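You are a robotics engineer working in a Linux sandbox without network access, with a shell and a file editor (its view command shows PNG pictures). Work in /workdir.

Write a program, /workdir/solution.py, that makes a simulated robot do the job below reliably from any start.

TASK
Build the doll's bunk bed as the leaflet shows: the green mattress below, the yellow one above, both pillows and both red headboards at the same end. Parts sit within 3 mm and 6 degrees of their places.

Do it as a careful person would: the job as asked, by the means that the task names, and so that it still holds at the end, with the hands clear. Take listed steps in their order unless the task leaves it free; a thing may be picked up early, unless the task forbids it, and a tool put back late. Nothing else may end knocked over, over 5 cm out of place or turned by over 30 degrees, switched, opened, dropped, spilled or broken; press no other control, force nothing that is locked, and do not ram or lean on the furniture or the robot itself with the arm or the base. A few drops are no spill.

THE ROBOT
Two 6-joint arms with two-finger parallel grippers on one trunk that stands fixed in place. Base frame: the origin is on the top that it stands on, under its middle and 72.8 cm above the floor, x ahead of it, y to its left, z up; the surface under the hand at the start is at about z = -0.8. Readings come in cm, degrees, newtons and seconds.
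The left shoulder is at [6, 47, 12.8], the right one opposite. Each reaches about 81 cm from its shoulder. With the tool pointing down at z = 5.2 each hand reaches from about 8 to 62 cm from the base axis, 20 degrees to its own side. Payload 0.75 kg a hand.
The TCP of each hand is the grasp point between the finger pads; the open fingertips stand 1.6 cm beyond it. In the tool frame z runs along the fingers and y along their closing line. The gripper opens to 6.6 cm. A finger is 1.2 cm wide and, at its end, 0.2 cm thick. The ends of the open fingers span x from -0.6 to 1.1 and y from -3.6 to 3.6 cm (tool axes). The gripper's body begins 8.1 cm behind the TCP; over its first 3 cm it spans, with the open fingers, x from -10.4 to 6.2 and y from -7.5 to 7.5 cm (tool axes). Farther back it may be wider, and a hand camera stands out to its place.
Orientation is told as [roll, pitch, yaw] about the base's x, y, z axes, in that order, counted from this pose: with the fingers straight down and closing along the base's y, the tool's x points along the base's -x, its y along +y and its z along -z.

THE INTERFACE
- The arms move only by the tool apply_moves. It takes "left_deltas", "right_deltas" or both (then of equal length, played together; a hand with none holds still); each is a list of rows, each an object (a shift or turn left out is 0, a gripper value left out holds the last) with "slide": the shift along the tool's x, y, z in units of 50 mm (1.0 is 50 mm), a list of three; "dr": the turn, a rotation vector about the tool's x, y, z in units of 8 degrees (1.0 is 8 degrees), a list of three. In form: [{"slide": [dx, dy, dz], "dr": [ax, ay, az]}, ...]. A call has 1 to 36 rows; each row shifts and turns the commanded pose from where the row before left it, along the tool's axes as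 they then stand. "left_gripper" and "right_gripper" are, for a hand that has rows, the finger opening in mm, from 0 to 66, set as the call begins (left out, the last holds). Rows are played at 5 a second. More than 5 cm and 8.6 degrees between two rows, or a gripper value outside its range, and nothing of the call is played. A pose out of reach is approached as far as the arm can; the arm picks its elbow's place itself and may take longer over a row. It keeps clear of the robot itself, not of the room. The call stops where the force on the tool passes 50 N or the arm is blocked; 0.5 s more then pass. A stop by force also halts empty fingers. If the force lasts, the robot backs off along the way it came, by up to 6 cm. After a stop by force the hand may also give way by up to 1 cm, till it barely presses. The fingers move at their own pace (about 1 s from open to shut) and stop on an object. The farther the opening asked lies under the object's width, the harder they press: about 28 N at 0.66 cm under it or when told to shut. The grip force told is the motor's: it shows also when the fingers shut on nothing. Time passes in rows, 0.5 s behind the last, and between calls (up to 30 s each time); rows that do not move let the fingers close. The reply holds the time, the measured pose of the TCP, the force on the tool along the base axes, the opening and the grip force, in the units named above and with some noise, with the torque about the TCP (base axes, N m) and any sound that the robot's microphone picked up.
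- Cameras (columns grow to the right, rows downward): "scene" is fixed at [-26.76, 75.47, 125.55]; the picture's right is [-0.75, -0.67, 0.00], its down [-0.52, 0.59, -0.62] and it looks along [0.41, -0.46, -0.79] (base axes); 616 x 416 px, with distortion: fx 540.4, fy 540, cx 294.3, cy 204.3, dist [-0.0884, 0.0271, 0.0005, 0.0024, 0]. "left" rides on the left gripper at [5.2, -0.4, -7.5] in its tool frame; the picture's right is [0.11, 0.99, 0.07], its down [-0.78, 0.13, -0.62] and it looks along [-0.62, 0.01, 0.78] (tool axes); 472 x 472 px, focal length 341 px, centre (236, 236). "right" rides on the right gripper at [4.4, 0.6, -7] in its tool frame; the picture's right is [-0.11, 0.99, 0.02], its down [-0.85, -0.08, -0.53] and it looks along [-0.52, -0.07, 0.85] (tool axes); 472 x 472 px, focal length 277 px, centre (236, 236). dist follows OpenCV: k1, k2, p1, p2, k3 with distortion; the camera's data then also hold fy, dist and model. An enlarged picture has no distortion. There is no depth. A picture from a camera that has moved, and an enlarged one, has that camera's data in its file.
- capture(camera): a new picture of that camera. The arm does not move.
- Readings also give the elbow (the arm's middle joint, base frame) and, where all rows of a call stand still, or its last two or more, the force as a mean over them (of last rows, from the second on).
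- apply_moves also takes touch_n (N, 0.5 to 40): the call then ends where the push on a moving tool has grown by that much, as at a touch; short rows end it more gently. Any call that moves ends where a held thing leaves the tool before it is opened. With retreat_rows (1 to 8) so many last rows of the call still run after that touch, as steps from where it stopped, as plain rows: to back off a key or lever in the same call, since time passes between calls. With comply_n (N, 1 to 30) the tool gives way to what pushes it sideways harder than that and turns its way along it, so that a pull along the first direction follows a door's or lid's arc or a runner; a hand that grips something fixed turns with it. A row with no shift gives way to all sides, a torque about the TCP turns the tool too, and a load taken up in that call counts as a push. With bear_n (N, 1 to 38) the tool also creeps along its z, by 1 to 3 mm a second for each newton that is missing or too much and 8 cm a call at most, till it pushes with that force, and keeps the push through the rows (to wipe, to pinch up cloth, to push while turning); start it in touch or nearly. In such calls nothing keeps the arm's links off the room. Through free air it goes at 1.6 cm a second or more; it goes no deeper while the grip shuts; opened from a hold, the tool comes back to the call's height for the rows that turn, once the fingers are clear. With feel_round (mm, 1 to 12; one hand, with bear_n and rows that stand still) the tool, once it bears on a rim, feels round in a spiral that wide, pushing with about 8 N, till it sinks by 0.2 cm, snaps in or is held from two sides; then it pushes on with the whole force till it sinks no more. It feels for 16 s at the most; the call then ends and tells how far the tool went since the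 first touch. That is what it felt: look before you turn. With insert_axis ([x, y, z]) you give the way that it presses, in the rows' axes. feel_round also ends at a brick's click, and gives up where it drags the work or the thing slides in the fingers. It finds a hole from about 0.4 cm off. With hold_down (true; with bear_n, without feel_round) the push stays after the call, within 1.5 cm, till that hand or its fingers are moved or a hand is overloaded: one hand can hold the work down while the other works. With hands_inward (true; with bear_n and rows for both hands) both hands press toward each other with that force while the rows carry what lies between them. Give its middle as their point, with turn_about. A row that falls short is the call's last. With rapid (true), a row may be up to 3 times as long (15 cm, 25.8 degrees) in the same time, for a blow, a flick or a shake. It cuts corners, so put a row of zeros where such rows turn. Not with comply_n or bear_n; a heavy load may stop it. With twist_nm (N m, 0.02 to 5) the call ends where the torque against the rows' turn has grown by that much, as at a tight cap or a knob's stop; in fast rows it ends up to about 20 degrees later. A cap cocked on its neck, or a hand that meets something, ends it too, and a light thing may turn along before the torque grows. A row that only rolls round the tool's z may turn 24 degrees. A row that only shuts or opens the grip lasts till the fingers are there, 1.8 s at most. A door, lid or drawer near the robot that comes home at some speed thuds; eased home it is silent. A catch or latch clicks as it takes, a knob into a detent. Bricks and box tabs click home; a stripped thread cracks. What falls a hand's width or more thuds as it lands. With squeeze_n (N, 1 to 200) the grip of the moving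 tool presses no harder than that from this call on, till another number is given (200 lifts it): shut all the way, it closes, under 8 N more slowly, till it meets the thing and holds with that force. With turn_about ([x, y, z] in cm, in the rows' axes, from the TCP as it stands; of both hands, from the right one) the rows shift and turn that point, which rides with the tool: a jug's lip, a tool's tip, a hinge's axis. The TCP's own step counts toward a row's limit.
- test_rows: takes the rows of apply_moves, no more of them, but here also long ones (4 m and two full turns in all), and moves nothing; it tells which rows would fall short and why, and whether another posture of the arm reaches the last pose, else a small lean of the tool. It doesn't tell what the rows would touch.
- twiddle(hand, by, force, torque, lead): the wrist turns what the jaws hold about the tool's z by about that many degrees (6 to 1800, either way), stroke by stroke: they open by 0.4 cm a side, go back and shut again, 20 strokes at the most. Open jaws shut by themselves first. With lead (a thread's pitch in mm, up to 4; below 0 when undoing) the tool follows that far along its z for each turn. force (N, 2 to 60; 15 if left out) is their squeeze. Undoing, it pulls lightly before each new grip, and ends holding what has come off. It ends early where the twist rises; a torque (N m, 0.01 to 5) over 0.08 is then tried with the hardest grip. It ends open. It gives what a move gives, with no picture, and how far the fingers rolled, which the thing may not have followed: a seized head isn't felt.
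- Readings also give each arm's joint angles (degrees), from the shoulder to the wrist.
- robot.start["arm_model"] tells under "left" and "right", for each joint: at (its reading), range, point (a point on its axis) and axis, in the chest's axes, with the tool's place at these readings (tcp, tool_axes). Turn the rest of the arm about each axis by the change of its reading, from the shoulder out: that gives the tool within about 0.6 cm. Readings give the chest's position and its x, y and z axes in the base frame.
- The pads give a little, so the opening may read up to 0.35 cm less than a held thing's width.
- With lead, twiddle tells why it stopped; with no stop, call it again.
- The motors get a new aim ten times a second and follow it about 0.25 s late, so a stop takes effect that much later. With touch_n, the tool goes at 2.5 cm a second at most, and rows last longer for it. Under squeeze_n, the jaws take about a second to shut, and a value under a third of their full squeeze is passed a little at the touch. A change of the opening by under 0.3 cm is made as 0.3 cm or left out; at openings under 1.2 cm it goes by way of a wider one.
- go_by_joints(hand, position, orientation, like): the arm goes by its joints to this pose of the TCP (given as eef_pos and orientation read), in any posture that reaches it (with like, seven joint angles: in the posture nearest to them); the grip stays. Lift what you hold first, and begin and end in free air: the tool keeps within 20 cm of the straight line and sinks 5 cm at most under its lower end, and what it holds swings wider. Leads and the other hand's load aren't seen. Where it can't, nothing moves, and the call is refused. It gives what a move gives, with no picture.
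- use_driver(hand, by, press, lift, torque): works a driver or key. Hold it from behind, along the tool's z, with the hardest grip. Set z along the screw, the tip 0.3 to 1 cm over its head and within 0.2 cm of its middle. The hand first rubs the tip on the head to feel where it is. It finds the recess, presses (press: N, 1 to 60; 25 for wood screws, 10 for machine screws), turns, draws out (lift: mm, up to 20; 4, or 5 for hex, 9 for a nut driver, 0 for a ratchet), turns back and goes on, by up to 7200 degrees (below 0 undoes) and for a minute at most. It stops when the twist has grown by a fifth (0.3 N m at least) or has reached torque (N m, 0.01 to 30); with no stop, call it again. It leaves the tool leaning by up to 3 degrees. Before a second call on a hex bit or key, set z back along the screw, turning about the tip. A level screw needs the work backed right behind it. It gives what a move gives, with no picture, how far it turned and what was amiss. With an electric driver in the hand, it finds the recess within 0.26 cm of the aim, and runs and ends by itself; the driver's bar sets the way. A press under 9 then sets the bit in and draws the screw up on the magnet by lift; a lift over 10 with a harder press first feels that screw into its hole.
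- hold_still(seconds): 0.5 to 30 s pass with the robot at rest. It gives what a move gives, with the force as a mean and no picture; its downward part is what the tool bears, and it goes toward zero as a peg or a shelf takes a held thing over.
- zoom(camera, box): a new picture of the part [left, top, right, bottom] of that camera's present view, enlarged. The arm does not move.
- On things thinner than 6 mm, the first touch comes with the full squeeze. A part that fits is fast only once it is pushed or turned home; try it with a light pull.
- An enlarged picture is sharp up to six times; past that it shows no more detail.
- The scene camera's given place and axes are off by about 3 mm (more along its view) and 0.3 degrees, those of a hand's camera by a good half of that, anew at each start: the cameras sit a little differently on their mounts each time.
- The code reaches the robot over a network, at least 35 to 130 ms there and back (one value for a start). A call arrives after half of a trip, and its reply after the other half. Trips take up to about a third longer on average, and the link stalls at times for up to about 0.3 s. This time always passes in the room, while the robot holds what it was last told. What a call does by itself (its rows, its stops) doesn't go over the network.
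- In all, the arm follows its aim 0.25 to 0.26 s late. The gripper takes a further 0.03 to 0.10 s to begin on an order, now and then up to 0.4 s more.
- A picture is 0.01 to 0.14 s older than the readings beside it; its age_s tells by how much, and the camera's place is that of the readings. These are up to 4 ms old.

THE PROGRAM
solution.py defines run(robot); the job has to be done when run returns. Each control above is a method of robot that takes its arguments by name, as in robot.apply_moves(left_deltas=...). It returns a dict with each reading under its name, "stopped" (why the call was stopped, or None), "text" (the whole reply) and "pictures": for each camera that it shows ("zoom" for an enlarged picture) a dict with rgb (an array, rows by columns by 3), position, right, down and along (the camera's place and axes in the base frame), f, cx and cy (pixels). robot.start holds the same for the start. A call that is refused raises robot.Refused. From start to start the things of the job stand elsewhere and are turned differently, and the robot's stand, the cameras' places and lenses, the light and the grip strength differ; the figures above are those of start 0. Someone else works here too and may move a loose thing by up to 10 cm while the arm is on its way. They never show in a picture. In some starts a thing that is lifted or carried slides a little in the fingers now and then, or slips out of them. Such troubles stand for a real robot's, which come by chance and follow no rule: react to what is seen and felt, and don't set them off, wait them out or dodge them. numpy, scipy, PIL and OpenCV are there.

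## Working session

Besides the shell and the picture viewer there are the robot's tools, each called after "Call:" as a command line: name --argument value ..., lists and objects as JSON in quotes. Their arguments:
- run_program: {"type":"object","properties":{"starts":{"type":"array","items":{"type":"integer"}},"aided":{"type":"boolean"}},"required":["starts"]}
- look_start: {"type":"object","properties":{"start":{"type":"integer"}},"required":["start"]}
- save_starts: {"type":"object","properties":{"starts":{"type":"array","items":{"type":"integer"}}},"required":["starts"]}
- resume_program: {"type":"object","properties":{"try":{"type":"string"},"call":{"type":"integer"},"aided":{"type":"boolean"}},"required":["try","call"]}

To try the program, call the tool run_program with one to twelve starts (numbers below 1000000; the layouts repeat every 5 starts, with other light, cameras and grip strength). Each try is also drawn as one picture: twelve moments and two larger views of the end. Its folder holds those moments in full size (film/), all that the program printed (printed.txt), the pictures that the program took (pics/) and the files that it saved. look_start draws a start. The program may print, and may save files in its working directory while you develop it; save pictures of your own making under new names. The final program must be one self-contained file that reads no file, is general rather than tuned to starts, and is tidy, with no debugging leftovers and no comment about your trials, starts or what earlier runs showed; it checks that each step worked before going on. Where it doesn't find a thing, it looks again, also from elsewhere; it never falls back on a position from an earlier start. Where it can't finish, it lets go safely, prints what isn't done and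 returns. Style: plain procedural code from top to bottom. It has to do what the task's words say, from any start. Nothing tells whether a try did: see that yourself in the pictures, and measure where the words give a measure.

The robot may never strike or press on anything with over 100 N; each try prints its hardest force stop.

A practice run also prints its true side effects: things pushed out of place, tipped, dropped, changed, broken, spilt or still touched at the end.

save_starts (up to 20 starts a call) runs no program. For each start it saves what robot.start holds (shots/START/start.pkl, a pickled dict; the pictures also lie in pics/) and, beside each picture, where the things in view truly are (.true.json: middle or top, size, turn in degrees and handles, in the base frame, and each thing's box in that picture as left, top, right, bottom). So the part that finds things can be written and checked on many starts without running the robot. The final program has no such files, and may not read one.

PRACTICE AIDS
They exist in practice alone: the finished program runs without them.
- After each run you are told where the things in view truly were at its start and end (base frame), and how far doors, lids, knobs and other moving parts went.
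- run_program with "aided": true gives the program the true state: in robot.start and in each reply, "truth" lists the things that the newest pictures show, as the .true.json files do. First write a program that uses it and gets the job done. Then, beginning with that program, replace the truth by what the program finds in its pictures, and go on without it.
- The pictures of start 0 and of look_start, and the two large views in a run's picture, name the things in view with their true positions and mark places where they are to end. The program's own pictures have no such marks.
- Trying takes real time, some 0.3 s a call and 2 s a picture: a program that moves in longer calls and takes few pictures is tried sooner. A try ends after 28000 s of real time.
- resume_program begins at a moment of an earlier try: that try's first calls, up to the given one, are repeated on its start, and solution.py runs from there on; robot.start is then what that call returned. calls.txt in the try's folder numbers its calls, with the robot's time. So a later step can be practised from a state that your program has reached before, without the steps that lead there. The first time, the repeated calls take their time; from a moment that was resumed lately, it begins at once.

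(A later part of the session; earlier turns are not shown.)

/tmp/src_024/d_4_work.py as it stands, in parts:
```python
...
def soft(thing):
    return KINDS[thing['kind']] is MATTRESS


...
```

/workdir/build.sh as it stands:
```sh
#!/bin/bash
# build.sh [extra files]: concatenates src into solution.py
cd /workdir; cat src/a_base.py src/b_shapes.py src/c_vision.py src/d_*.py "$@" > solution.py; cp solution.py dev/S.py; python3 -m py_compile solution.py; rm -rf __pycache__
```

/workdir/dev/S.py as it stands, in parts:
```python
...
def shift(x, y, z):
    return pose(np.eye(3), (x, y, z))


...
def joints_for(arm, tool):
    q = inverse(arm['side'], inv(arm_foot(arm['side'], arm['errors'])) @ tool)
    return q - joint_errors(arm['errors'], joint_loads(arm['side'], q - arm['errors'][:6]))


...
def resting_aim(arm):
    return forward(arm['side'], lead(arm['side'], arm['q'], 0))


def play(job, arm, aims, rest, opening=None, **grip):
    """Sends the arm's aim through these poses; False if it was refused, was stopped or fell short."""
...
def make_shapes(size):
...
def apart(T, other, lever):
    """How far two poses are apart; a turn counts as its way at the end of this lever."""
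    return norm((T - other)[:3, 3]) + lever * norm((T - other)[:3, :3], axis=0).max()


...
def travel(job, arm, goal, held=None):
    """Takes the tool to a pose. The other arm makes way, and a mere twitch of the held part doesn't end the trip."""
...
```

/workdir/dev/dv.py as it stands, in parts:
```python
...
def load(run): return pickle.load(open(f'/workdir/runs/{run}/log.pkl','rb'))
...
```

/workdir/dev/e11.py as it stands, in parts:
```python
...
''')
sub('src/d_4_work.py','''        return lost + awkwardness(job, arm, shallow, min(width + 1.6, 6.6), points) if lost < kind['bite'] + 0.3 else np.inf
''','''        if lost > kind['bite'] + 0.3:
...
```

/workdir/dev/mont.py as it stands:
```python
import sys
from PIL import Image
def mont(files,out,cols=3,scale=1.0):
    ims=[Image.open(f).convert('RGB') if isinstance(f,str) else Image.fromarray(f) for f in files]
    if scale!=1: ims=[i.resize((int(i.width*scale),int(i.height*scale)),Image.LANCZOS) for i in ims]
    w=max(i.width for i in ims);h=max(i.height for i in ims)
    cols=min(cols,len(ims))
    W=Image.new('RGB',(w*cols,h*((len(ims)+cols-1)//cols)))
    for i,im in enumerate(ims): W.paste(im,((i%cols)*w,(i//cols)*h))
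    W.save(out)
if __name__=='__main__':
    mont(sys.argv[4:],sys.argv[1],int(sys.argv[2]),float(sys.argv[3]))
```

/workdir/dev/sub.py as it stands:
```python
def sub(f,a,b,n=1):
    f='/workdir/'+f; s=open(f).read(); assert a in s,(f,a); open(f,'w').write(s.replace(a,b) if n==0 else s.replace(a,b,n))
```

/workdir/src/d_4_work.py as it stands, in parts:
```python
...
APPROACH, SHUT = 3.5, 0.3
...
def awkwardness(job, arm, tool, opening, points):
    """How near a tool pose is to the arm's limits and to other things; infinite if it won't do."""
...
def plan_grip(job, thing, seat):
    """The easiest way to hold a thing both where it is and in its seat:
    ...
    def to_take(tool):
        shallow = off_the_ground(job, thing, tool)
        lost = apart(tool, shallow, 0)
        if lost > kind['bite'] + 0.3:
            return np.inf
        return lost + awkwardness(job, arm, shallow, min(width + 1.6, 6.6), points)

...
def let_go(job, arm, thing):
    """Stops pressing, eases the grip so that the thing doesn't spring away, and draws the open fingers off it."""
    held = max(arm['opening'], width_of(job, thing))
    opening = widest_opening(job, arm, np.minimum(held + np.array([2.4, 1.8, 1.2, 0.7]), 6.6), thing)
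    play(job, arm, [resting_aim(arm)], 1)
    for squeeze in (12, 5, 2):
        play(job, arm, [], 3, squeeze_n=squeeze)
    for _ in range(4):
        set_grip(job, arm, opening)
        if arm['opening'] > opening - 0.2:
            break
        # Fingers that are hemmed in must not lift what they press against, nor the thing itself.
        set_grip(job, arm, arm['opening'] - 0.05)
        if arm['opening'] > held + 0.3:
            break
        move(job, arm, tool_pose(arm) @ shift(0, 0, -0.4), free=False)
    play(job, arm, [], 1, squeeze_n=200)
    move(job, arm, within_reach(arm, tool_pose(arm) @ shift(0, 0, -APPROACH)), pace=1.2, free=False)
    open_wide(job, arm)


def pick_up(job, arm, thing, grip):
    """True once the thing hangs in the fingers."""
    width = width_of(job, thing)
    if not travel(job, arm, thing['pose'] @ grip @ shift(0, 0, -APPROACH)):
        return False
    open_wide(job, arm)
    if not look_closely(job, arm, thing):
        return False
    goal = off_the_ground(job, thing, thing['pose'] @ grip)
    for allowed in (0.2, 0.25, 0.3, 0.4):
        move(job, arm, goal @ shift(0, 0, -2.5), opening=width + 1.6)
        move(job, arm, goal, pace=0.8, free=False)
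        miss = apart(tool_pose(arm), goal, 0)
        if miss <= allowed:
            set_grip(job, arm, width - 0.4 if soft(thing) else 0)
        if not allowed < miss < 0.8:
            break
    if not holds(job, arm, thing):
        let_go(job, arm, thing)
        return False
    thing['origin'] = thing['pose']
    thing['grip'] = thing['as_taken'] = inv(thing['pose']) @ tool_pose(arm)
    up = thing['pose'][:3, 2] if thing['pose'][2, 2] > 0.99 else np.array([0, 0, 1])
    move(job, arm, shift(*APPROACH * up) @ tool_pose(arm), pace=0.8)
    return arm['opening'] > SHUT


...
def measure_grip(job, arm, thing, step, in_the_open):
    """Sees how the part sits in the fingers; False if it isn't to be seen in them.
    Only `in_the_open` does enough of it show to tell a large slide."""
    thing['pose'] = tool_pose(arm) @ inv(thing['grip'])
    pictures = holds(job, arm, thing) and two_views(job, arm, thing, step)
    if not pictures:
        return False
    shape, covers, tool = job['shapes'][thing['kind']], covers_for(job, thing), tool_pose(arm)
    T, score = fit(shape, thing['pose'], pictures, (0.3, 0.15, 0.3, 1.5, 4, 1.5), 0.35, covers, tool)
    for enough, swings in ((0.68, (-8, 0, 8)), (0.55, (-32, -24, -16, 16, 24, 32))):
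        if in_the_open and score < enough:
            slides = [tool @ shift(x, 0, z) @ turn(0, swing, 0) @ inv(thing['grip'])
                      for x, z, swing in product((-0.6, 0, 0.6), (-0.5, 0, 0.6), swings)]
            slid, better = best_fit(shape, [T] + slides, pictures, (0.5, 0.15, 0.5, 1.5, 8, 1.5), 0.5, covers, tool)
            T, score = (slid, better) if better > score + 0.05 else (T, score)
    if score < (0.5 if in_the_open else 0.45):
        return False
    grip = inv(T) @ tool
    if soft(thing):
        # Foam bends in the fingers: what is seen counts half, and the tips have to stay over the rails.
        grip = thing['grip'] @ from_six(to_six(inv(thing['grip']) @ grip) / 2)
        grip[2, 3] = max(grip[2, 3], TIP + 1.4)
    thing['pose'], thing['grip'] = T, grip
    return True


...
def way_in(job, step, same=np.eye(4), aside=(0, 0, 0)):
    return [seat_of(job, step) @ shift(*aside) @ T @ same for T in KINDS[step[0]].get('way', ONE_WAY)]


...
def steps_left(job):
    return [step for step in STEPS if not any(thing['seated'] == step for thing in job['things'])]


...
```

```bash
cd /workdir && grep -n -B12 -A8 PUTBACK runs/040_start72/log.txt | cut -c1-220; echo; grep -n -B24 -A3 PUTBACK runs/040_start75/log.txt | grep -v ' move ' | cut -c1-220; grep -n -A6 'def apart' src/*.py; grep -n -A16 'def start_job' src/*.py
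```

```text
61-[309/59]     move l [21.2 24.9 30.2] [21.2 24.9 6.4] miss [0.07 -0.02 -0.01] [-0.1 -0.1 -0.1] F [1.1, -1.4, 3.8] t 199.6
62-[310/59]   look True #40:0.95,0.95,0.95,0.95,0.79 [-0.04 -0.01 -0.07 0.13 0.43 -0.02]
63-[311/59]     move l [21.2 24.9 5.4] miss [0.04 -0.03 -0.04] [-0.1 0.1 -0.1] F [-0.5, 0.7, 3.0] t 201.3
64-[312/59]     move l [21.2 24.6 2.9] miss [0.05 -0.1 0.02] [0 0 0.2] F [2.0, -1.5, 4.0] t 203.6
65-[314/59] !! stopped in row 2 (left hand): the held thing left the tool; the commanded pose is now the measured one ['t: 205.3', "left joints allow a turn about the tool's z of: [130.0, -220.0]", 'stopped in row 2 (lef
66-[316/59]     grip 5.16 5.04 8.3
67-[319/59]     move l [21.2 24.6 6.3] miss [-0.01 0.09 -0.18] [0.6 0.2 -0.1] F [0.1, 0.0, -5.8] t 209.2
68-[319/59] PICK green mattress True 5.04
69-[326/59]     move l [21.2 24.7 10.1] [24.9 1.4 10.1] [24.9 1.4 8.6] miss [-0.02 -0.01 0.14] [-0.2 0 -0.1] F [0.0, -1.4, 3.4] t 214.8
70-[329/60]   meas True 5.04 #42:0,0.84 n29:0.62 d [0.1 0 0.5 -0.6 0.1 -0.1] off [0.21 0 4.22 -1.13 0.15 0.05] reg [0 0 0]
71-[333/60]     move l [24.9 1.3 9.1] [24.9 1.3 7.3] miss [-0.11 -0.1 0.07] [-0.1 0.1 -0.1] F [0.8, -2.4, 2.4] t 218.5
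72-[338/62]   meas False 5.04 #46:0,0.83 n84:0.53 d [0 0 0 0 0 0] off [-0.1 0.12 1.57 0.09 0.1 -0.05] reg [0 0 0]
73:[338/62] PUTBACK green mattress
74-[347/62]     move l [24.9 1.2 12.3] [21.2 24.5 12.3] [21.2 24.5 6.7] miss [-0.07 -0.03 -0.04] [-0.1 0.3 -0.4] F [0.2, -0.5, 4.5] t 227.5
75-[350/62]     move l [21.2 24.5 3.2] miss [-0.04 0.06 0.01] [0 0.2 0] F [0.5, 0.3, 3.7] t 230.5
76-[357/62]     grip 6.6 6.6 0.1
77-[359/62]     move l [21.3 24.9 6.7] miss [0.01 0.16 -0.11] [0.1 -0.1 0.5] F [0.1, -1.0, -5.5] t 240.4
78-[359/62] STEP ('green mattress', 'lower frame', (0, 0, -0.8)) call 98
79-[359/63] plan green mattress (0.67, 'left', 'lean', -5) [-51 -84 127 -10 44 46]
80-[361/63]     move l [21.2 24.9 6.4] miss [0.05 0.06 0.03] [-0.1 -0.1 0.2] F [0.8, -0.9, 4.6] t 241.9
81-[361/63]   look True #50:0.95,0.95,0.95,0.95,0.79 [0.03 0.01 0.01 0.01 0.03 0.07]

215-[712/90]     grip 0 1.57 32.6
217-[715/90] PICK slat True 1.57
218-[716/90]   bed True #153:0.89 [-0.11 0.03 0 0 0 0.13]
220-[726/91]   meas True 1.57 #154:76,0.87 n1:0.91 d [0 0.1 0 -0.8 0.1 -0.3] off [0.3 0.08 4.23 -0.02 -12.75 0.48] reg [-0.02 -0.01 0.04]
222-[732/91]   meas True 1.57 #158:75,0.88 n1:0.88 d [0 0 0 -0.1 0.3 0] off [0.11 0.01 2.14 0.45 -11.83 -0.05] reg [-0.03 -0.03 0.08]
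228-[751/91]   ease False draws 5 [0.1 -0.03 1.59] [0.21 -0.1 1.39] [0.23 -0.11 1.35] end [0.67 -0.11 1.45]
231-[760/92]   meas True 1.57 #162:77,0.86 n1:0.79 d [0.1 0 -0.1 -0.2 -2.8 0.2] off [-0.06 0.15 2.46 -2.69 -12.25 -0.23] reg [-0.02 -0.02 0.1]
234-[773/92]   ease False draws 2 [0.01 -0.02 1.99] [0.09 -0.05 1.07] [0.21 -0.14 0.76] [0.24 -0.15 0.76] end [0.68 -0.15 0.87]
237-[783/93]   meas True 1.57 #166:74,0.88 n29:0.78 d [0.3 0 -0.2 -0.3 -13.9 -0.4] off [-0.01 -0.2 2.47 -13.97 -11.95 -0.89] reg [-0.04 -0.02 0.1]
238:[783/93] PUTBACK slat
241-[802/93]     grip 4.09 4.06 0.0
src/c_vision.py:220:def apart(T, other, lever):
src/c_vision.py-221-    """How far two poses are apart; a turn counts as its way at the end of this lever."""
src/c_vision.py-222-    return norm((T - other)[:3, 3]) + lever * norm((T - other)[:3, :3], axis=0).max()
src/c_vision.py-223-
src/c_vision.py-224-
src/c_vision.py-225-def best_apart(scored, count, gap, lever):
src/c_vision.py-226-    """The best of these (score, pose) pairs, none of them closer than `gap` to a better one."""
src/d_2_calib.py:101:def start_job(robot):
src/d_2_calib.py-102-    job = {'robot': robot, 'arms': {}, 'lost': []}
src/d_2_calib.py-103-    for side in SHOULDER:
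src/d_2_calib.py-104-        shot = robot.start['pictures'][side]
src/d_2_calib.py-105-        job['arms'][side] = {'side': side, 'bias': np.zeros(3), 'f': shot['f'],
src/d_2_calib.py-106-                             'pixels': len(shot['rgb']), 'mount': inv(read_pose(robot.start, side)) @ camera_pose(shot)}
src/d_2_calib.py-107-    take_readings(job, robot.start)
src/d_2_calib.py-108-    for arm in job['arms'].values():
src/d_2_calib.py-109-        arm['aim'] = resting_aim(arm)
src/d_2_calib.py-110-    return job
src/d_2_calib.py-111-
src/d_2_calib.py-112-
```

```bash
cd /workdir && ./build.sh && python3 dev/dv.py 040_start72 3 0.9 42 43 45 46 47 49 >/dev/null; sed -n 86,96p runs/040_start72/log.txt | grep -v ' move ' | cut -c1-200; grep -h -A4 'PICK green' runs/040*/log.txt | grep meas | cut -c1-60
```

```text
[367/63]     grip 5.16 5.12 3.6
[370/63] PICK green mattress True 5.12
[381/64]   meas True 5.12 #52:0,0.84 n29:0.64 d [0 0 0.4 0 0.3 -0.1] off [0.06 0.06 4.18 0.04 -0.47 -0.34] reg [0 0 0]
[389/66]   meas True 5.12 #56:0,0.84 n84:0.51 d [0.1 0.1 0 0.2 -2.5 0.6] off [-0.03 0.01 2.2 0.49 5.07 -1.16] reg [0 0 0]
[397/66]   ease True draws 2 [-0.07 0.01 1.29] [0.1 0.07 0.25] end [-0.06 -0.02 -0.13]
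[404/66]     grip 6.26 6.24 0.1
[288/48]   meas True 4.89 #40:0,0.88 n29:0.67 d [0.1 0 0.4 0
[297/51]   meas True 4.89 #44:0,0.88 n84:0.53 d [0.1 0 0 0.1
[302/52]   meas True 5.03 #41:0,0.90 n29:0.65 d [0.1 0 0.3 -
[311/53]   meas True 5.03 #45:0,0.87 n29:0.65 d [0 0 0 0.1 -
[356/76]   meas True 4.89 #45:0,0.85 n29:0.71 d [0.2 0 0.6 0
[362/77]   meas True 4.89 #49:0,0.87 n29:0.69 d [0.1 0 0 0 -
[286/48]   meas True 5.12 #39:0,0.81 n29:0.65 d [0.1 0 0.4 0
[293/49]   meas True 5.12 #43:0,0.80 n29:0.58 d [0 0 0 -0.3 
[329/60]   meas True 5.04 #42:0,0.84 n29:0.62 d [0.1 0 0.5 -
[338/62]   meas False 5.04 #46:0,0.83 n84:0.53 d [0 0 0 0 0 
[381/64]   meas True 5.12 #52:0,0.84 n29:0.64 d [0 0 0.4 0 0
[389/66]   meas True 5.12 #56:0,0.84 n84:0.51 d [0.1 0.1 0 0
[282/41]   meas True 4.9 #39:0,0.90 n29:0.76 d [0 0 0.4 0.6 
[288/42]   meas True 4.9 #43:5,0.86 n29:0.66 d [0 0 0 -0.1 -
[342/60]   meas True 5.14 #53:0,0.90 n29:0.69 d [0 0 0.5 1.8
[343/71]   meas True 4.93 #46:0,0.89 n29:0.77 d [0.2 0 0.5 0
[321/61]   meas True 5.01 #40:0,0.87 n29:0.56 d [0.1 0 0.5 -
[319/59]   meas True 5.1 #45:0,0.88 n29:0.69 d [0.1 0 0.4 0.
[327/61]   meas True 5.1 #49:0,0.85 n84:0.56 d [0.1 0 0 -0.1
```

View /workdir/pics/m.png

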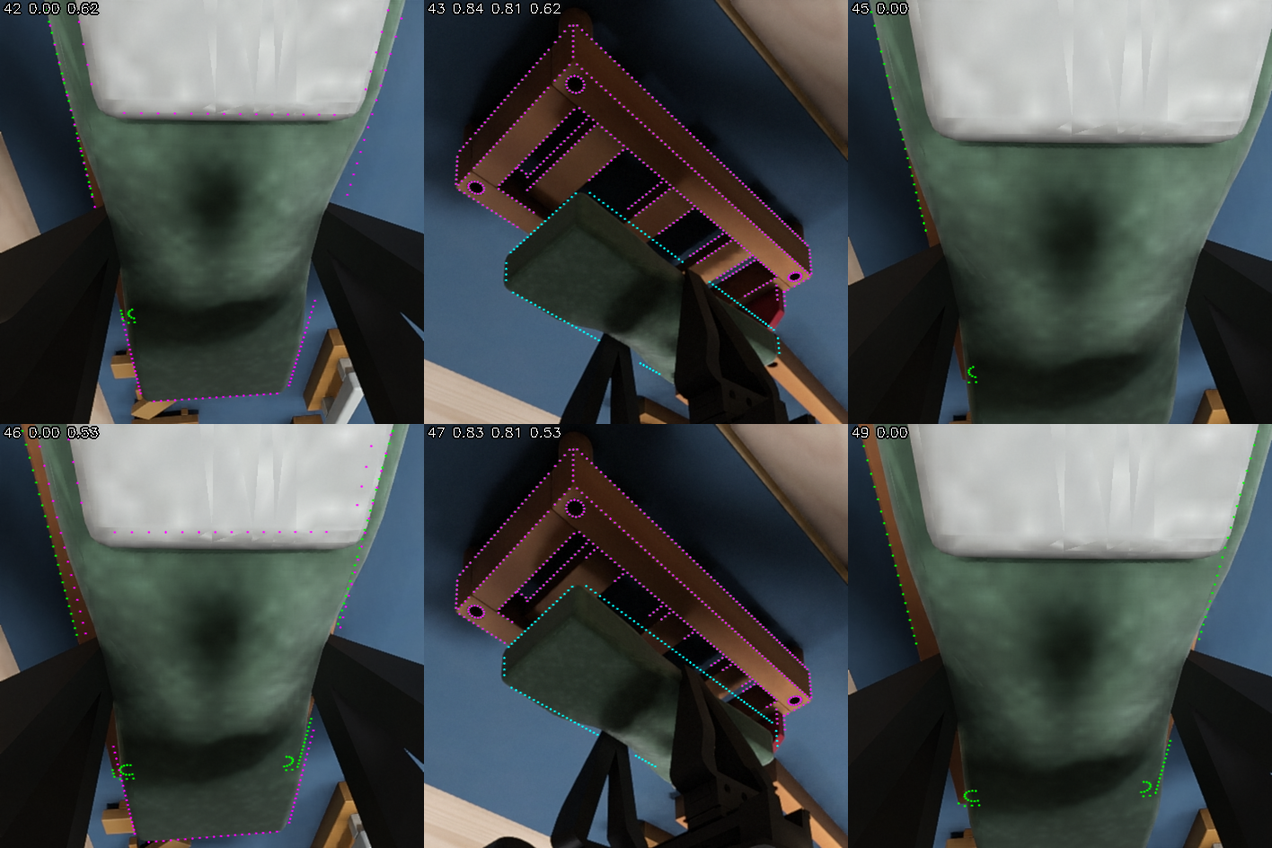

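```bash
cd /workdir/dev && cat > e12.py <<'EOF'
from sub import sub
f='src/d_4_work.py'
sub(f,'''    """Stops pressing, eases the grip so that the thing doesn't spring away, and draws the open fingers off it."""
''','''    """Stops pressing, eases the grip so that the thing doesn't spring away, and draws the open fingers off it.
    A post stays pressed home: the fingers slide down it and set it upright."""
''')
sub(f,'''    play(job, arm, [resting_aim(arm)], 1)
    for squeeze in (12, 5, 2):''','''    if thing['kind'] != 'post':
        play(job, arm, [resting_aim(arm)], 1)
    for squeeze in (12, 5, 2, 1):''')
sub(f,'''    for enough, swings in ((0.68, (-8, 0, 8)), (0.55, (-32, -24, -16, 16, 24, 32))):''','''    least = 0.38 if soft(thing) else 0.5 if in_the_open else 0.45
    for enough, swings in ((0.68, (-8, 0, 8)), (least + 0.05, (-32, -24, -16, 16, 24, 32))):''')
sub(f,'''    if score < (0.5 if in_the_open else 0.45):''','''    if score < least:''')
sub(f,'''    if not travel(job, arm, thing['pose'] @ grip @ shift(0, 0, -APPROACH)):
        return False''','''    if not travel(job, arm, thing['pose'] @ grip @ shift(0, 0, -APPROACH)):
        arm['barred'].append(thing['pose'] @ grip)
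        return False''')
sub(f,'''        return lost + awkwardness(job, arm, shallow, min(width + 1.6, 6.6), points)''','''        barred = sum(apart(tool, other, 10) < 4 for other in arm['barred'])
        return lost + 5 * barred + awkwardness(job, arm, shallow, min(width + 1.6, 6.6), points)''')
sub('src/d_2_calib.py',"""'bias': np.zeros(3), 'f'""","""'bias': np.zeros(3), 'barred': [], 'f'""")
EOF
python3 e12.py && cd /workdir && ./build.sh && cd dev && python3 - <<'EOF'
import pickle, numpy as np, S
np.set_printoptions(suppress=True, linewidth=200, precision=2)
n, job = pickle.load(open('/workdir/runs/040_start70/state332.pkl','rb'))
job['shapes']=S.make_shapes(job['size'])
for a in job['arms'].values(): a['barred']=[]
th=[t for t in job['things'] if t['kind']=='post' and not t['seated']][0]
print(th['pose'])
step=S.steps_left(job)[0]
for k in range(4):
    p=S.plan_grip(job,th,S.way_in(job,step)[-1])
    if not p: print(None); break
    tool=th['pose']@p[2]@p[3]
    print(p[0],p[1]['side'],tool[:3,2],S.joints_for(p[1],tool))
    p[1]['barred'].append(tool)
EOF
```

```text
[[-0.02  0.82 -0.57 14.35]
 [-0.02 -0.57 -0.82 40.33]
 [-1.   -0.    0.03  0.47]
 [ 0.    0.    0.    1.  ]]
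7.309682344868111 left [ 0.36  0.51 -0.78] [-92.7  -80.2  142.16  27.38  59.77  16.7 ]
8.164533819180303 left [-0.38 -0.54 -0.75] [ 17.46 -78.38 143.86 -21.17  59.78 -16.24]
9.718746363798841 left [ 0.36  0.51 -0.78] [ -92.02  -81.51  142.69   27.67   60.38 -162.63]
9.774732376283144 left [-0.03  0.51 -0.86] [-70.54 -82.42 138.93  14.62  59.65  53.63]
```

```bash
cd /workdir && ./build.sh dev/debug.py && rm -rf /tmp/src_046 && cp -r src /tmp/src_046 && df -h /workdir | tail -1
```

```text
/dev/vda        252G   14G   68G  17% /
```

Call:
run_program --starts '[78,79,80,81,82,83,84,85,86,87]'

```text
start 78: the program ran to its end; ended at 858 s after 581 calls; force stops 0; side effects: none; picture: runs/046_start78/film.png
truly, at the start (base frame, cm): bed post middle [40.6, 27.5, 5.7], turned 180.0 degrees; bed post middle [40.3, 23.8, 5.7], turned 103.0 degrees; bed post middle [40.1, 20.0, 5.7], turned -134.0 degrees; bed post middle [39.9, 16.2, 5.7], turned -3.0 degrees; upper bunk frame middle [33.2, 21.2, 3.0], turned 93.0 degrees; bed slat middle [18.7, -14.7, 1.8], turned 87.0 degrees; bed slat middle [18.4, -19.4, 1.8], turned -93.0 degrees; bed slat middle [16.8, -24.5, 1.8], turned -82.0 degrees; green mattress middle [20.4, 23.0, 2.0], turned -93.0 degrees; yellow mattress middle [21.0, -32.3, 2.0], turned -3.0 degrees; guard rail middle [31.7, -18.8, 3.0], turned 87.0 degrees; bunk ladder middle [31.9, -30.6, 7.8], turned -93.0 degrees; lower bunk frame middle [22.9, 0.7, 3.6], turned -93.0 degrees; blue work board middle [30.0, 0.3, 1.4], turned -93.0 degrees; leaflet middle [58.9, 37.1, 13.2], turned -93.0 degrees; toy crane jib middle [72.2, -4.5, 14.4], turned to 0.0 degrees (shut 0.0, open 90.0)
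truly, at the end (base frame, cm): bed post middle [19.9, 8.7, 7.2], turned 133.0 degrees; bed post middle [26.8, 8.3, 7.2], turned 71.0 degrees; bed post middle [26.0, -7.2, 7.2], turned -169.0 degrees; bed post middle [19.0, -6.8, 7.2], turned -36.0 degrees; upper bunk frame middle [22.9, 0.8, 12.8], turned -93.0 degrees; green mattress middle [22.8, 0.7, 4.3], turned -93.0 degrees; yellow mattress middle [22.9, 0.6, 13.0], turned -93.0 degrees; guard rail middle [19.6, 3.5, 13.2], turned 87.0 degrees; bunk ladder middle [18.8, -3.3, 7.8], turned -93.0 degrees; lower bunk frame middle [22.9, 0.7, 3.6], turned -93.0 degrees; blue work board middle [30.0, 0.2, 1.4], turned -93.0 degrees
truly, parts that move: toy crane jib turns from 0 (shut) to 90 (open) degrees: 0 at the start, 0 to 0 on the way, 0 at the end; toy crane skip slides from 0 (shut) to 150 (open) mm: -0 at the start, -0 to -0 on the way, -0 at the end

start 79: the program ran to its end; ended at 980 s after 651 calls; force stops 0; side effects: none; picture: runs/046_start79/film.png
truly, at the start (base frame, cm): bed post middle [41.8, 31.2, 5.1], turned -72.0 degrees; bed post middle [41.8, 27.3, 5.1], turned 115.0 degrees; bed post middle [41.7, 23.5, 5.1], turned 89.0 degrees; bed post middle [41.7, 19.6, 5.1], turned 108.0 degrees; upper bunk frame middle [32.5, 27.3, 2.4], turned 86.0 degrees; bed slat middle [21.6, -12.8, 1.2], turned 89.0 degrees; bed slat middle [21.1, -16.9, 1.2], turned -86.0 degrees; bed slat middle [21.4, -22.4, 1.2], turned -91.0 degrees; green mattress middle [21.6, 25.7, 1.4], turned -91.0 degrees; yellow mattress middle [24.7, -30.6, 1.4], turned -1.0 degrees; guard rail middle [35.0, -16.3, 2.4], turned 89.0 degrees; bunk ladder middle [35.8, -28.4, 7.3], turned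 -91.0 degrees; lower bunk frame middle [25.1, 3.0, 3.0], turned -91.0 degrees; blue work board middle [32.3, 2.9, 0.7], turned -91.0 degrees; leaflet middle [59.5, 41.1, 12.5], turned -91.0 degrees
truly, at the end (base frame, cm): bed post middle [21.4, -4.6, 6.6], turned -125.0 degrees; bed post middle [28.7, 11.1, 6.6], turned 84.0 degrees; bed post middle [21.6, 11.2, 6.6], turned 57.0 degrees; bed post middle [28.5, -4.7, 6.6], turned 75.0 degrees; upper bunk frame middle [25.0, 3.3, 12.4], turned -91.0 degrees; bed slat middle [24.9, -1.6, 10.9], turned 89.0 degrees; green mattress middle [25.1, 3.2, 3.7], turned -91.0 degrees; yellow mattress middle [25.1, 3.2, 12.6], turned -91.0 degrees; guard rail middle [21.5, 5.9, 12.8], turned 89.0 degrees; bunk ladder middle [21.0, -1.0, 7.3], turned -90.0 degrees; lower bunk frame middle [25.1, 3.2, 3.0], turned -91.0 degrees; blue work board middle [32.3, 2.9, 0.7], turned -91.0 degrees
truly, parts that move: toy crane jib turns from 0 (shut) to 90 (open) degrees: 0 at the start, 0 to 0 on the way, 0 at the end; toy crane crank turns from 0 (shut) to 720 (open) degrees: -0 at the start, -0 to -0 on the way, -0 at the end

start 80: the program ran to its end; ended at 902 s after 562 calls; force stops 0; side effects: none; picture: runs/046_start80/film.png
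truly, at the start (base frame, cm): bed post middle [39.1, 31.5, 4.9], turned 72.0 degrees; bed post middle [39.4, 27.8, 4.9], turned 76.0 degrees; bed post middle [39.8, 24.1, 4.9], turned 6.0 degrees; bed post middle [40.1, 20.3, 4.9], turned -174.0 degrees; upper bunk frame middle [30.9, 23.9, 2.3], turned -95.0 degrees; bed slat middle [23.9, -13.3, 1.1], turned 90.0 degrees; bed slat middle [24.4, -17.9, 1.1], turned -55.0 degrees; bed slat middle [24.8, -22.6, 1.1], turned -85.0 degrees; green mattress middle [20.0, 24.1, 1.3], turned -85.0 degrees; yellow mattress middle [28.8, -30.2, 1.3], turned 5.0 degrees; guard rail middle [37.3, -15.3, 2.3], turned 95.0 degrees; bunk ladder middle [39.3, -26.9, 7.0], turned -85.0 degrees; lower bunk frame middle [25.8, 2.5, 2.9], turned -85.0 degrees; blue work board middle [32.8, 3.1, 0.6], turned -85.0 degrees; leaflet middle [55.8, 43.9, 12.5], turned -85.0 degrees
truly, at the end (base frame, cm): bed post middle [21.6, 9.9, 6.4], turned 36.0 degrees; bed post middle [23.0, -5.5, 6.4], turned 31.0 degrees; bed post middle [28.5, 10.5, 6.4], turned -18.0 degrees; bed post middle [29.9, -4.8, 6.4], turned 161.0 degrees; upper bunk frame middle [25.7, 2.6, 12.1], turned -85.0 degrees; green mattress middle [25.7, 2.4, 3.6], turned -85.0 degrees; yellow mattress middle [25.6, 2.6, 12.2], turned -84.0 degrees; guard rail middle [22.0, 4.7, 12.4], turned 94.0 degrees; bunk ladder middle [22.3, -2.0, 7.0], turned -84.0 degrees; lower bunk frame middle [25.8, 2.5, 2.9], turned -85.0 degrees; blue work board middle [32.8, 3.1, 0.6], turned -85.0 degrees
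truly, parts that move: toy crane skip slides from 0 (shut) to 150 (open) mm: -0 at the start, -0 to -0 on the way, -0 at the end

start 81: the program ran to its end; ended at 775 s after 432 calls; force stops 0; side effects: none; picture: runs/046_start81/film.png
truly, at the start (base frame, cm): bed post middle [42.7, 25.9, 5.2], turned -1.0 degrees; bed post middle [42.4, 22.1, 5.2], turned 104.0 degrees; bed post middle [42.1, 18.2, 5.2], turned -67.0 degrees; bed post middle [41.8, 14.4, 5.2], turned -43.0 degrees; upper bunk frame middle [33.8, 21.0, 2.5], turned 84.0 degrees; bed slat middle [19.5, -16.7, 1.3], turned -95.0 degrees; bed slat middle [19.1, -21.5, 1.3], turned 85.0 degrees; bed slat middle [18.7, -26.3, 1.3], turned 85.0 degrees; green mattress middle [22.1, 21.8, 1.5], turned -95.0 degrees; yellow mattress middle [21.5, -34.8, 1.5], turned -5.0 degrees; guard rail middle [32.7, -21.2, 2.5], turned 85.0 degrees; bunk ladder middle [32.7, -33.3, 7.4], turned -95.0 degrees; lower bunk frame middle [24.1, -1.1, 3.1], turned -95.0 degrees; blue work board middle [31.4, -1.7, 0.8], turned -95.0 degrees; leaflet middle [61.0, 34.6, 12.6], turned -95.0 degrees
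truly, at the end (base frame, cm): bed post middle [27.1, -9.4, 6.8], turned -48.0 degrees; bed post middle [28.1, 6.3, 6.8], turned 70.0 degrees; bed post middle [20.0, -9.0, 6.8], turned -100.0 degrees; bed post middle [21.1, 6.8, 6.8], turned -71.0 degrees; upper bunk frame middle [36.1, 20.9, 2.5], turned 83.0 degrees; bed slat middle [19.5, -16.7, 1.3], turned -95.0 degrees; bed slat middle [19.1, -21.5, 1.3], turned 85.0 degrees; bed slat middle [18.8, -26.3, 1.3], turned 85.0 degrees; green mattress middle [24.0, -1.2, 3.8], turned -94.0 degrees; yellow mattress middle [21.5, -34.8, 1.5], turned -5.0 degrees; guard rail middle [32.7, -21.2, 2.5], turned 85.0 degrees; bunk ladder middle [32.8, -33.3, 7.4], turned -95.0 degrees; lower bunk frame middle [24.1, -1.3, 3.1], turned -94.0 degrees; blue work board middle [31.4, -1.7, 0.8], turned -95.0 degrees
Not done: upper frame, slat, slat, slat, yellow mattress, guard rail, ladder

start 82: the program ran to its end; ended at 833 s after 567 calls; force stops 0; side effects: none; picture: runs/046_start82/film.png
truly, at the start (base frame, cm): bed post middle [41.7, 30.2, 5.5], turned -162.0 degrees; bed post middle [41.7, 26.3, 5.5], turned 8.0 degrees; bed post middle [41.7, 22.4, 5.5], turned 38.0 degrees; bed post middle [41.7, 18.5, 5.5], turned -100.0 degrees; upper bunk frame middle [33.2, 25.0, 2.8], turned 82.0 degrees; bed slat middle [21.5, -14.9, 1.5], turned 90.0 degrees; bed slat middle [21.5, -19.8, 1.5], turned 139.0 degrees; bed slat middle [21.5, -24.7, 1.5], turned -90.0 degrees; green mattress middle [21.1, 24.4, 1.7], turned -90.0 degrees; yellow mattress middle [24.9, -33.0, 1.7], turned 0.0 degrees; guard rail middle [35.3, -18.3, 2.8], turned 91.0 degrees; bunk ladder middle [36.2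, -30.6, 7.7], turned -90.0 degrees; lower bunk frame middle [25.0, 1.3, 3.4], turned -90.0 degrees; blue work board middle [32.3, 1.3, 1.0], turned -90.0 degrees; leaflet middle [59.1, 39.8, 12.8], turned -90.0 degrees
truly, at the end (base frame, cm): bed post middle [21.4, -6.8, 7.1], turned 142.0 degrees; bed post middle [28.6, 9.3, 7.1], turned -21.0 degrees; bed post middle [21.4, 9.3, 7.1], turned 7.0 degrees; bed post middle [28.7, -6.8, 7.1], turned -129.0 degrees; upper bunk frame middle [25.1, 1.3, 13.0], turned -90.0 degrees; green mattress middle [25.1, 1.3, 4.1], turned -90.0 degrees; yellow mattress middle [24.9, 1.3, 13.1], turned -90.0 degrees; guard rail middle [21.4, 3.8, 13.4], turned 90.0 degrees; bunk ladder middle [21.0, -3.2, 7.7], turned -90.0 degrees; lower bunk frame middle [25.0, 1.3, 3.4], turned -90.0 degrees; blue work board middle [32.3, 1.3, 1.0], turned -90.0 degrees
truly, parts that move: toy till four key slides from 0 (shut) to 3 (open) mm: -0 at the start, -0 to -0 on the way, -0 at the end

start 83: the program ran to its end; ended at 1014 s after 663 calls; force stops 0; side effects: none; picture: runs/046_start83/film.png
truly, at the start (base frame, cm): bed post middle [40.6, 27.5, 5.7], turned 180.0 degrees; bed post middle [40.3, 23.8, 5.7], turned 103.0 degrees; bed post middle [40.1, 20.0, 5.7], turned -134.0 degrees; bed post middle [39.9, 16.2, 5.7], turned -3.0 degrees; upper bunk frame middle [33.2, 21.2, 3.0], turned 93.0 degrees; bed slat middle [18.7, -14.7, 1.8], turned 87.0 degrees; bed slat middle [18.4, -19.4, 1.8], turned -93.0 degrees; bed slat middle [16.8, -24.5, 1.8], turned -82.0 degrees; green mattress middle [20.4, 23.0, 2.0], turned -93.0 degrees; yellow mattress middle [21.0, -32.3, 2.0], turned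 -3.0 degrees; guard rail middle [31.7, -18.8, 3.0], turned 87.0 degrees; bunk ladder middle [31.9, -30.6, 7.8], turned -93.0 degrees; lower bunk frame middle [22.9, 0.7, 3.6], turned -93.0 degrees; blue work board middle [30.0, 0.3, 1.4], turned -93.0 degrees; leaflet middle [58.9, 37.1, 13.2], turned -93.0 degrees
truly, at the end (base frame, cm): bed post middle [26.9, 7.8, 7.2], turned 140.0 degrees; bed post middle [19.9, 8.2, 7.2], turned 72.0 degrees; bed post middle [26.0, -7.7, 7.2], turned -169.0 degrees; bed post middle [19.0, -7.2, 7.2], turned -45.0 degrees; upper bunk frame middle [22.9, 0.3, 12.8], turned -94.0 degrees; green mattress middle [23.0, 0.4, 4.3], turned -94.0 degrees; yellow mattress middle [23.0, 0.1, 13.0], turned -94.0 degrees; guard rail middle [19.6, 2.9, 13.2], turned 86.0 degrees; bunk ladder middle [18.8, -3.8, 7.8], turned -94.0 degrees; lower bunk frame middle [22.9, 0.3, 3.6], turned -93.0 degrees; blue work board middle [30.0, -0.1, 1.4], turned -93.0 degrees
truly, parts that move: toy crane jib turns from 0 (shut) to 90 (open) degrees: 0 at the start, 0 to 0 on the way, 0 at the end; toy crane skip slides from 0 (shut) to 150 (open) mm: -0 at the start, -0 to -0 on the way, -0 at the end

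start 84: the program ran to its end; ended at 882 s after 581 calls; force stops 0; side effects: none; picture: runs/046_start84/film.png
truly, at the start (base frame, cm): bed post middle [41.8, 31.2, 5.1], turned -72.0 degrees; bed post middle [41.8, 27.3, 5.1], turned 115.0 degrees; bed post middle [41.7, 23.5, 5.1], turned 89.0 degrees; bed post middle [41.7, 19.6, 5.1], turned 108.0 degrees; upper bunk frame middle [32.5, 27.3, 2.4], turned 86.0 degrees; bed slat middle [21.6, -12.8, 1.2], turned 89.0 degrees; bed slat middle [21.1, -16.9, 1.2], turned -86.0 degrees; bed slat middle [21.4, -22.4, 1.2], turned -91.0 degrees; green mattress middle [21.6, 25.7, 1.4], turned -91.0 degrees; yellow mattress middle [24.7, -30.6, 1.4], turned -1.0 degrees; guard rail middle [35.0, -16.3, 2.4], turned 89.0 degrees; bunk ladder middle [35.7, -28.4, 7.3], turned -91.0 degrees; lower bunk frame middle [25.1, 3.0, 3.0], turned -91.0 degrees; blue work board middle [32.3, 2.9, 0.7], turned -91.0 degrees; leaflet middle [59.5, 41.1, 12.5], turned -91.0 degrees; toy crane jib middle [76.2, 1.2, 13.7], turned to 0.0 degrees (shut 0.0, open 90.0)
truly, at the end (base frame, cm): bed post middle [21.7, 10.9, 6.6], turned -107.0 degrees; bed post middle [28.8, 10.8, 6.6], turned 86.0 degrees; bed post middle [21.5, -4.9, 6.6], turned 60.0 degrees; bed post middle [28.7, -5.0, 6.6], turned 78.0 degrees; upper bunk frame middle [25.2, 3.0, 12.4], turned -91.0 degrees; green mattress middle [25.2, 3.0, 3.7], turned -90.0 degrees; yellow mattress middle [25.2, 2.8, 12.6], turned -90.0 degrees; guard rail middle [21.7, 5.5, 12.8], turned 89.0 degrees; bunk ladder middle [21.2, -1.3, 7.3], turned -90.0 degrees; lower bunk frame middle [25.2, 3.0, 3.0], turned -91.0 degrees; blue work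 board middle [32.3, 2.9, 0.7], turned -91.0 degrees
truly, parts that move: toy crane jib turns from 0 (shut) to 90 (open) degrees: 0 at the start, 0 to 0 on the way, 0 at the end; toy crane crank turns from 0 (shut) to 720 (open) degrees: -0 at the start, -0 to -0 on the way, -0 at the end

start 85: the program ran to its end; ended at 973 s after 627 calls; force stops 0; side effects: none; picture: runs/046_start85/film.png
truly, at the start (base frame, cm): bed post middle [39.1, 31.5, 4.9], turned 72.0 degrees; bed post middle [39.4, 27.8, 4.9], turned 76.0 degrees; bed post middle [39.8, 24.1, 4.9], turned 6.0 degrees; bed post middle [40.1, 20.3, 4.9], turned -174.0 degrees; upper bunk frame middle [30.9, 23.9, 2.3], turned -95.0 degrees; bed slat middle [23.9, -13.3, 1.1], turned 90.0 degrees; bed slat middle [24.4, -17.9, 1.1], turned -55.0 degrees; bed slat middle [24.8, -22.6, 1.1], turned -85.0 degrees; green mattress middle [20.0, 24.1, 1.3], turned -85.0 degrees; yellow mattress middle [28.8, -30.2, 1.3], turned 5.0 degrees; guard rail middle [37.3, -15.3, 2.3], turned 95.0 degrees; bunk ladder middle [39.2, -26.9, 7.0], turned -85.0 degrees; lower bunk frame middle [25.8, 2.5, 2.9], turned -85.0 degrees; blue work board middle [32.8, 3.1, 0.6], turned -85.0 degrees; leaflet middle [55.8, 43.9, 12.5], turned -85.0 degrees
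truly, at the end (base frame, cm): bed post middle [21.6, 9.8, 6.4], turned 20.0 degrees; bed post middle [23.0, -5.5, 6.4], turned 30.0 degrees; bed post middle [28.5, 10.5, 6.4], turned -13.0 degrees; bed post middle [29.9, -4.9, 6.4], turned 164.0 degrees; upper bunk frame middle [25.7, 2.5, 12.1], turned -85.0 degrees; bed slat middle [26.2, -2.2, 10.6], turned 95.0 degrees; green mattress middle [25.8, 2.4, 3.6], turned -85.0 degrees; yellow mattress middle [25.7, 2.4, 12.2], turned -85.0 degrees; guard rail middle [22.0, 4.7, 12.4], turned 94.0 degrees; bunk ladder middle [22.3, -2.0, 7.0], turned -85.0 degrees; lower bunk frame middle [25.8, 2.5, 2.9], turned -85.0 degrees; blue work board middle [32.8, 3.1, 0.6], turned -85.0 degrees
truly, parts that move: toy crane skip slides from 0 (shut) to 150 (open) mm: -0 at the start, -0 to -0 on the way, -0 at the end

start 86: the program ran to its end; ended at 968 s after 642 calls; force stops 0; side effects: none; picture: runs/046_start86/film.png
truly, at the start (base frame, cm): bed post middle [42.7, 25.9, 5.2], turned -1.0 degrees; bed post middle [42.4, 22.1, 5.2], turned 104.0 degrees; bed post middle [42.1, 18.2, 5.2], turned -67.0 degrees; bed post middle [41.8, 14.4, 5.2], turned -43.0 degrees; upper bunk frame middle [33.8, 21.0, 2.5], turned 84.0 degrees; bed slat middle [19.5, -16.7, 1.3], turned -95.0 degrees; bed slat middle [19.1, -21.5, 1.3], turned 85.0 degrees; bed slat middle [18.7, -26.3, 1.3], turned 85.0 degrees; green mattress middle [22.1, 21.8, 1.5], turned -95.0 degrees; yellow mattress middle [21.5, -34.8, 1.5], turned -5.0 degrees; guard rail middle [32.7, -21.2, 2.5], turned 85.0 degrees; bunk ladder middle [32.6, -33.3, 7.4], turned -95.0 degrees; lower bunk frame middle [24.1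, -1.1, 3.1], turned -95.0 degrees; blue work board middle [31.4, -1.7, 0.8], turned -95.0 degrees; leaflet middle [61.0, 34.6, 12.6], turned -95.0 degrees
truly, at the end (base frame, cm): bed post middle [27.1, -9.3, 6.8], turned -39.0 degrees; bed post middle [21.2, 7.1, 6.8], turned 70.0 degrees; bed post middle [28.4, 6.5, 6.8], turned -79.0 degrees; bed post middle [20.0, -8.7, 6.8], turned -77.0 degrees; upper bunk frame middle [24.2, -1.1, 12.6], turned -95.0 degrees; green mattress middle [24.3, -1.1, 3.8], turned -94.0 degrees; yellow mattress middle [24.2, -1.3, 12.7], turned -95.0 degrees; guard rail middle [20.9, 1.8, 12.9], turned 86.0 degrees; bunk ladder middle [19.9, -5.1, 7.4], turned -94.0 degrees; lower bunk frame middle [24.2, -1.1, 3.1], turned -94.0 degrees; blue work board middle [31.4, -1.7, 0.8], turned -95.0 degrees
truly, parts that move: toy till eight key slides from 0 (shut) to 3 (open) mm: -0 at the start, -0 to -0 on the way, -0 at the end; toy crane skip slides from 0 (shut) to 150 (open) mm: -0 at the start, -0 to -0 on the way, -0 at the end

start 87: the program ran to its end; ended at 841 s after 564 calls; force stops 0; side effects: none; picture: runs/046_start87/film.png
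truly, at the start (base frame, cm): bed post middle [41.7, 30.2, 5.5], turned -162.0 degrees; bed post middle [41.7, 26.3, 5.5], turned 8.0 degrees; bed post middle [41.7, 22.4, 5.5], turned 38.0 degrees; bed post middle [41.7, 18.5, 5.5], turned -100.0 degrees; upper bunk frame middle [33.2, 25.0, 2.8], turned 82.0 degrees; bed slat middle [21.5, -14.9, 1.5], turned 90.0 degrees; bed slat middle [21.5, -19.8, 1.5], turned 139.0 degrees; bed slat middle [21.5, -24.7, 1.5], turned -90.0 degrees; green mattress middle [21.1, 24.4, 1.7], turned -90.0 degrees; yellow mattress middle [24.9, -33.0, 1.7], turned 0.0 degrees; guard rail middle [35.3, -18.3, 2.8], turned 91.0 degrees; bunk ladder middle [36.2, -30.6, 7.7], turned -90.0 degrees; lower bunk frame middle [25.0, 1.3, 3.4], turned -90.0 degrees; blue work board middle [32.3, 1.3, 1.0], turned -90.0 degrees; leaflet middle [59.1, 39.8, 12.8], turned -90.0 degrees
truly, at the end (base frame, cm): bed post middle [28.6, -6.7, 7.1], turned 165.0 degrees; bed post middle [28.8, 9.4, 7.1], turned -29.0 degrees; bed post middle [21.5, 9.5, 7.1], turned 1.0 degrees; bed post middle [21.4, -6.6, 7.1], turned -142.0 degrees; upper bunk frame middle [25.1, 1.4, 13.0], turned -90.0 degrees; green mattress middle [25.1, 1.5, 4.1], turned -91.0 degrees; yellow mattress middle [25.2, 1.3, 13.1], turned -90.0 degrees; guard rail middle [21.5, 4.0, 13.4], turned 90.0 degrees; bunk ladder middle [21.0, -3.0, 7.7], turned -90.0 degrees; lower bunk frame middle [25.0, 1.4, 3.4], turned -90.0 degrees; blue work board middle [32.3, 1.3, 1.0], turned -90.0 degrees
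```

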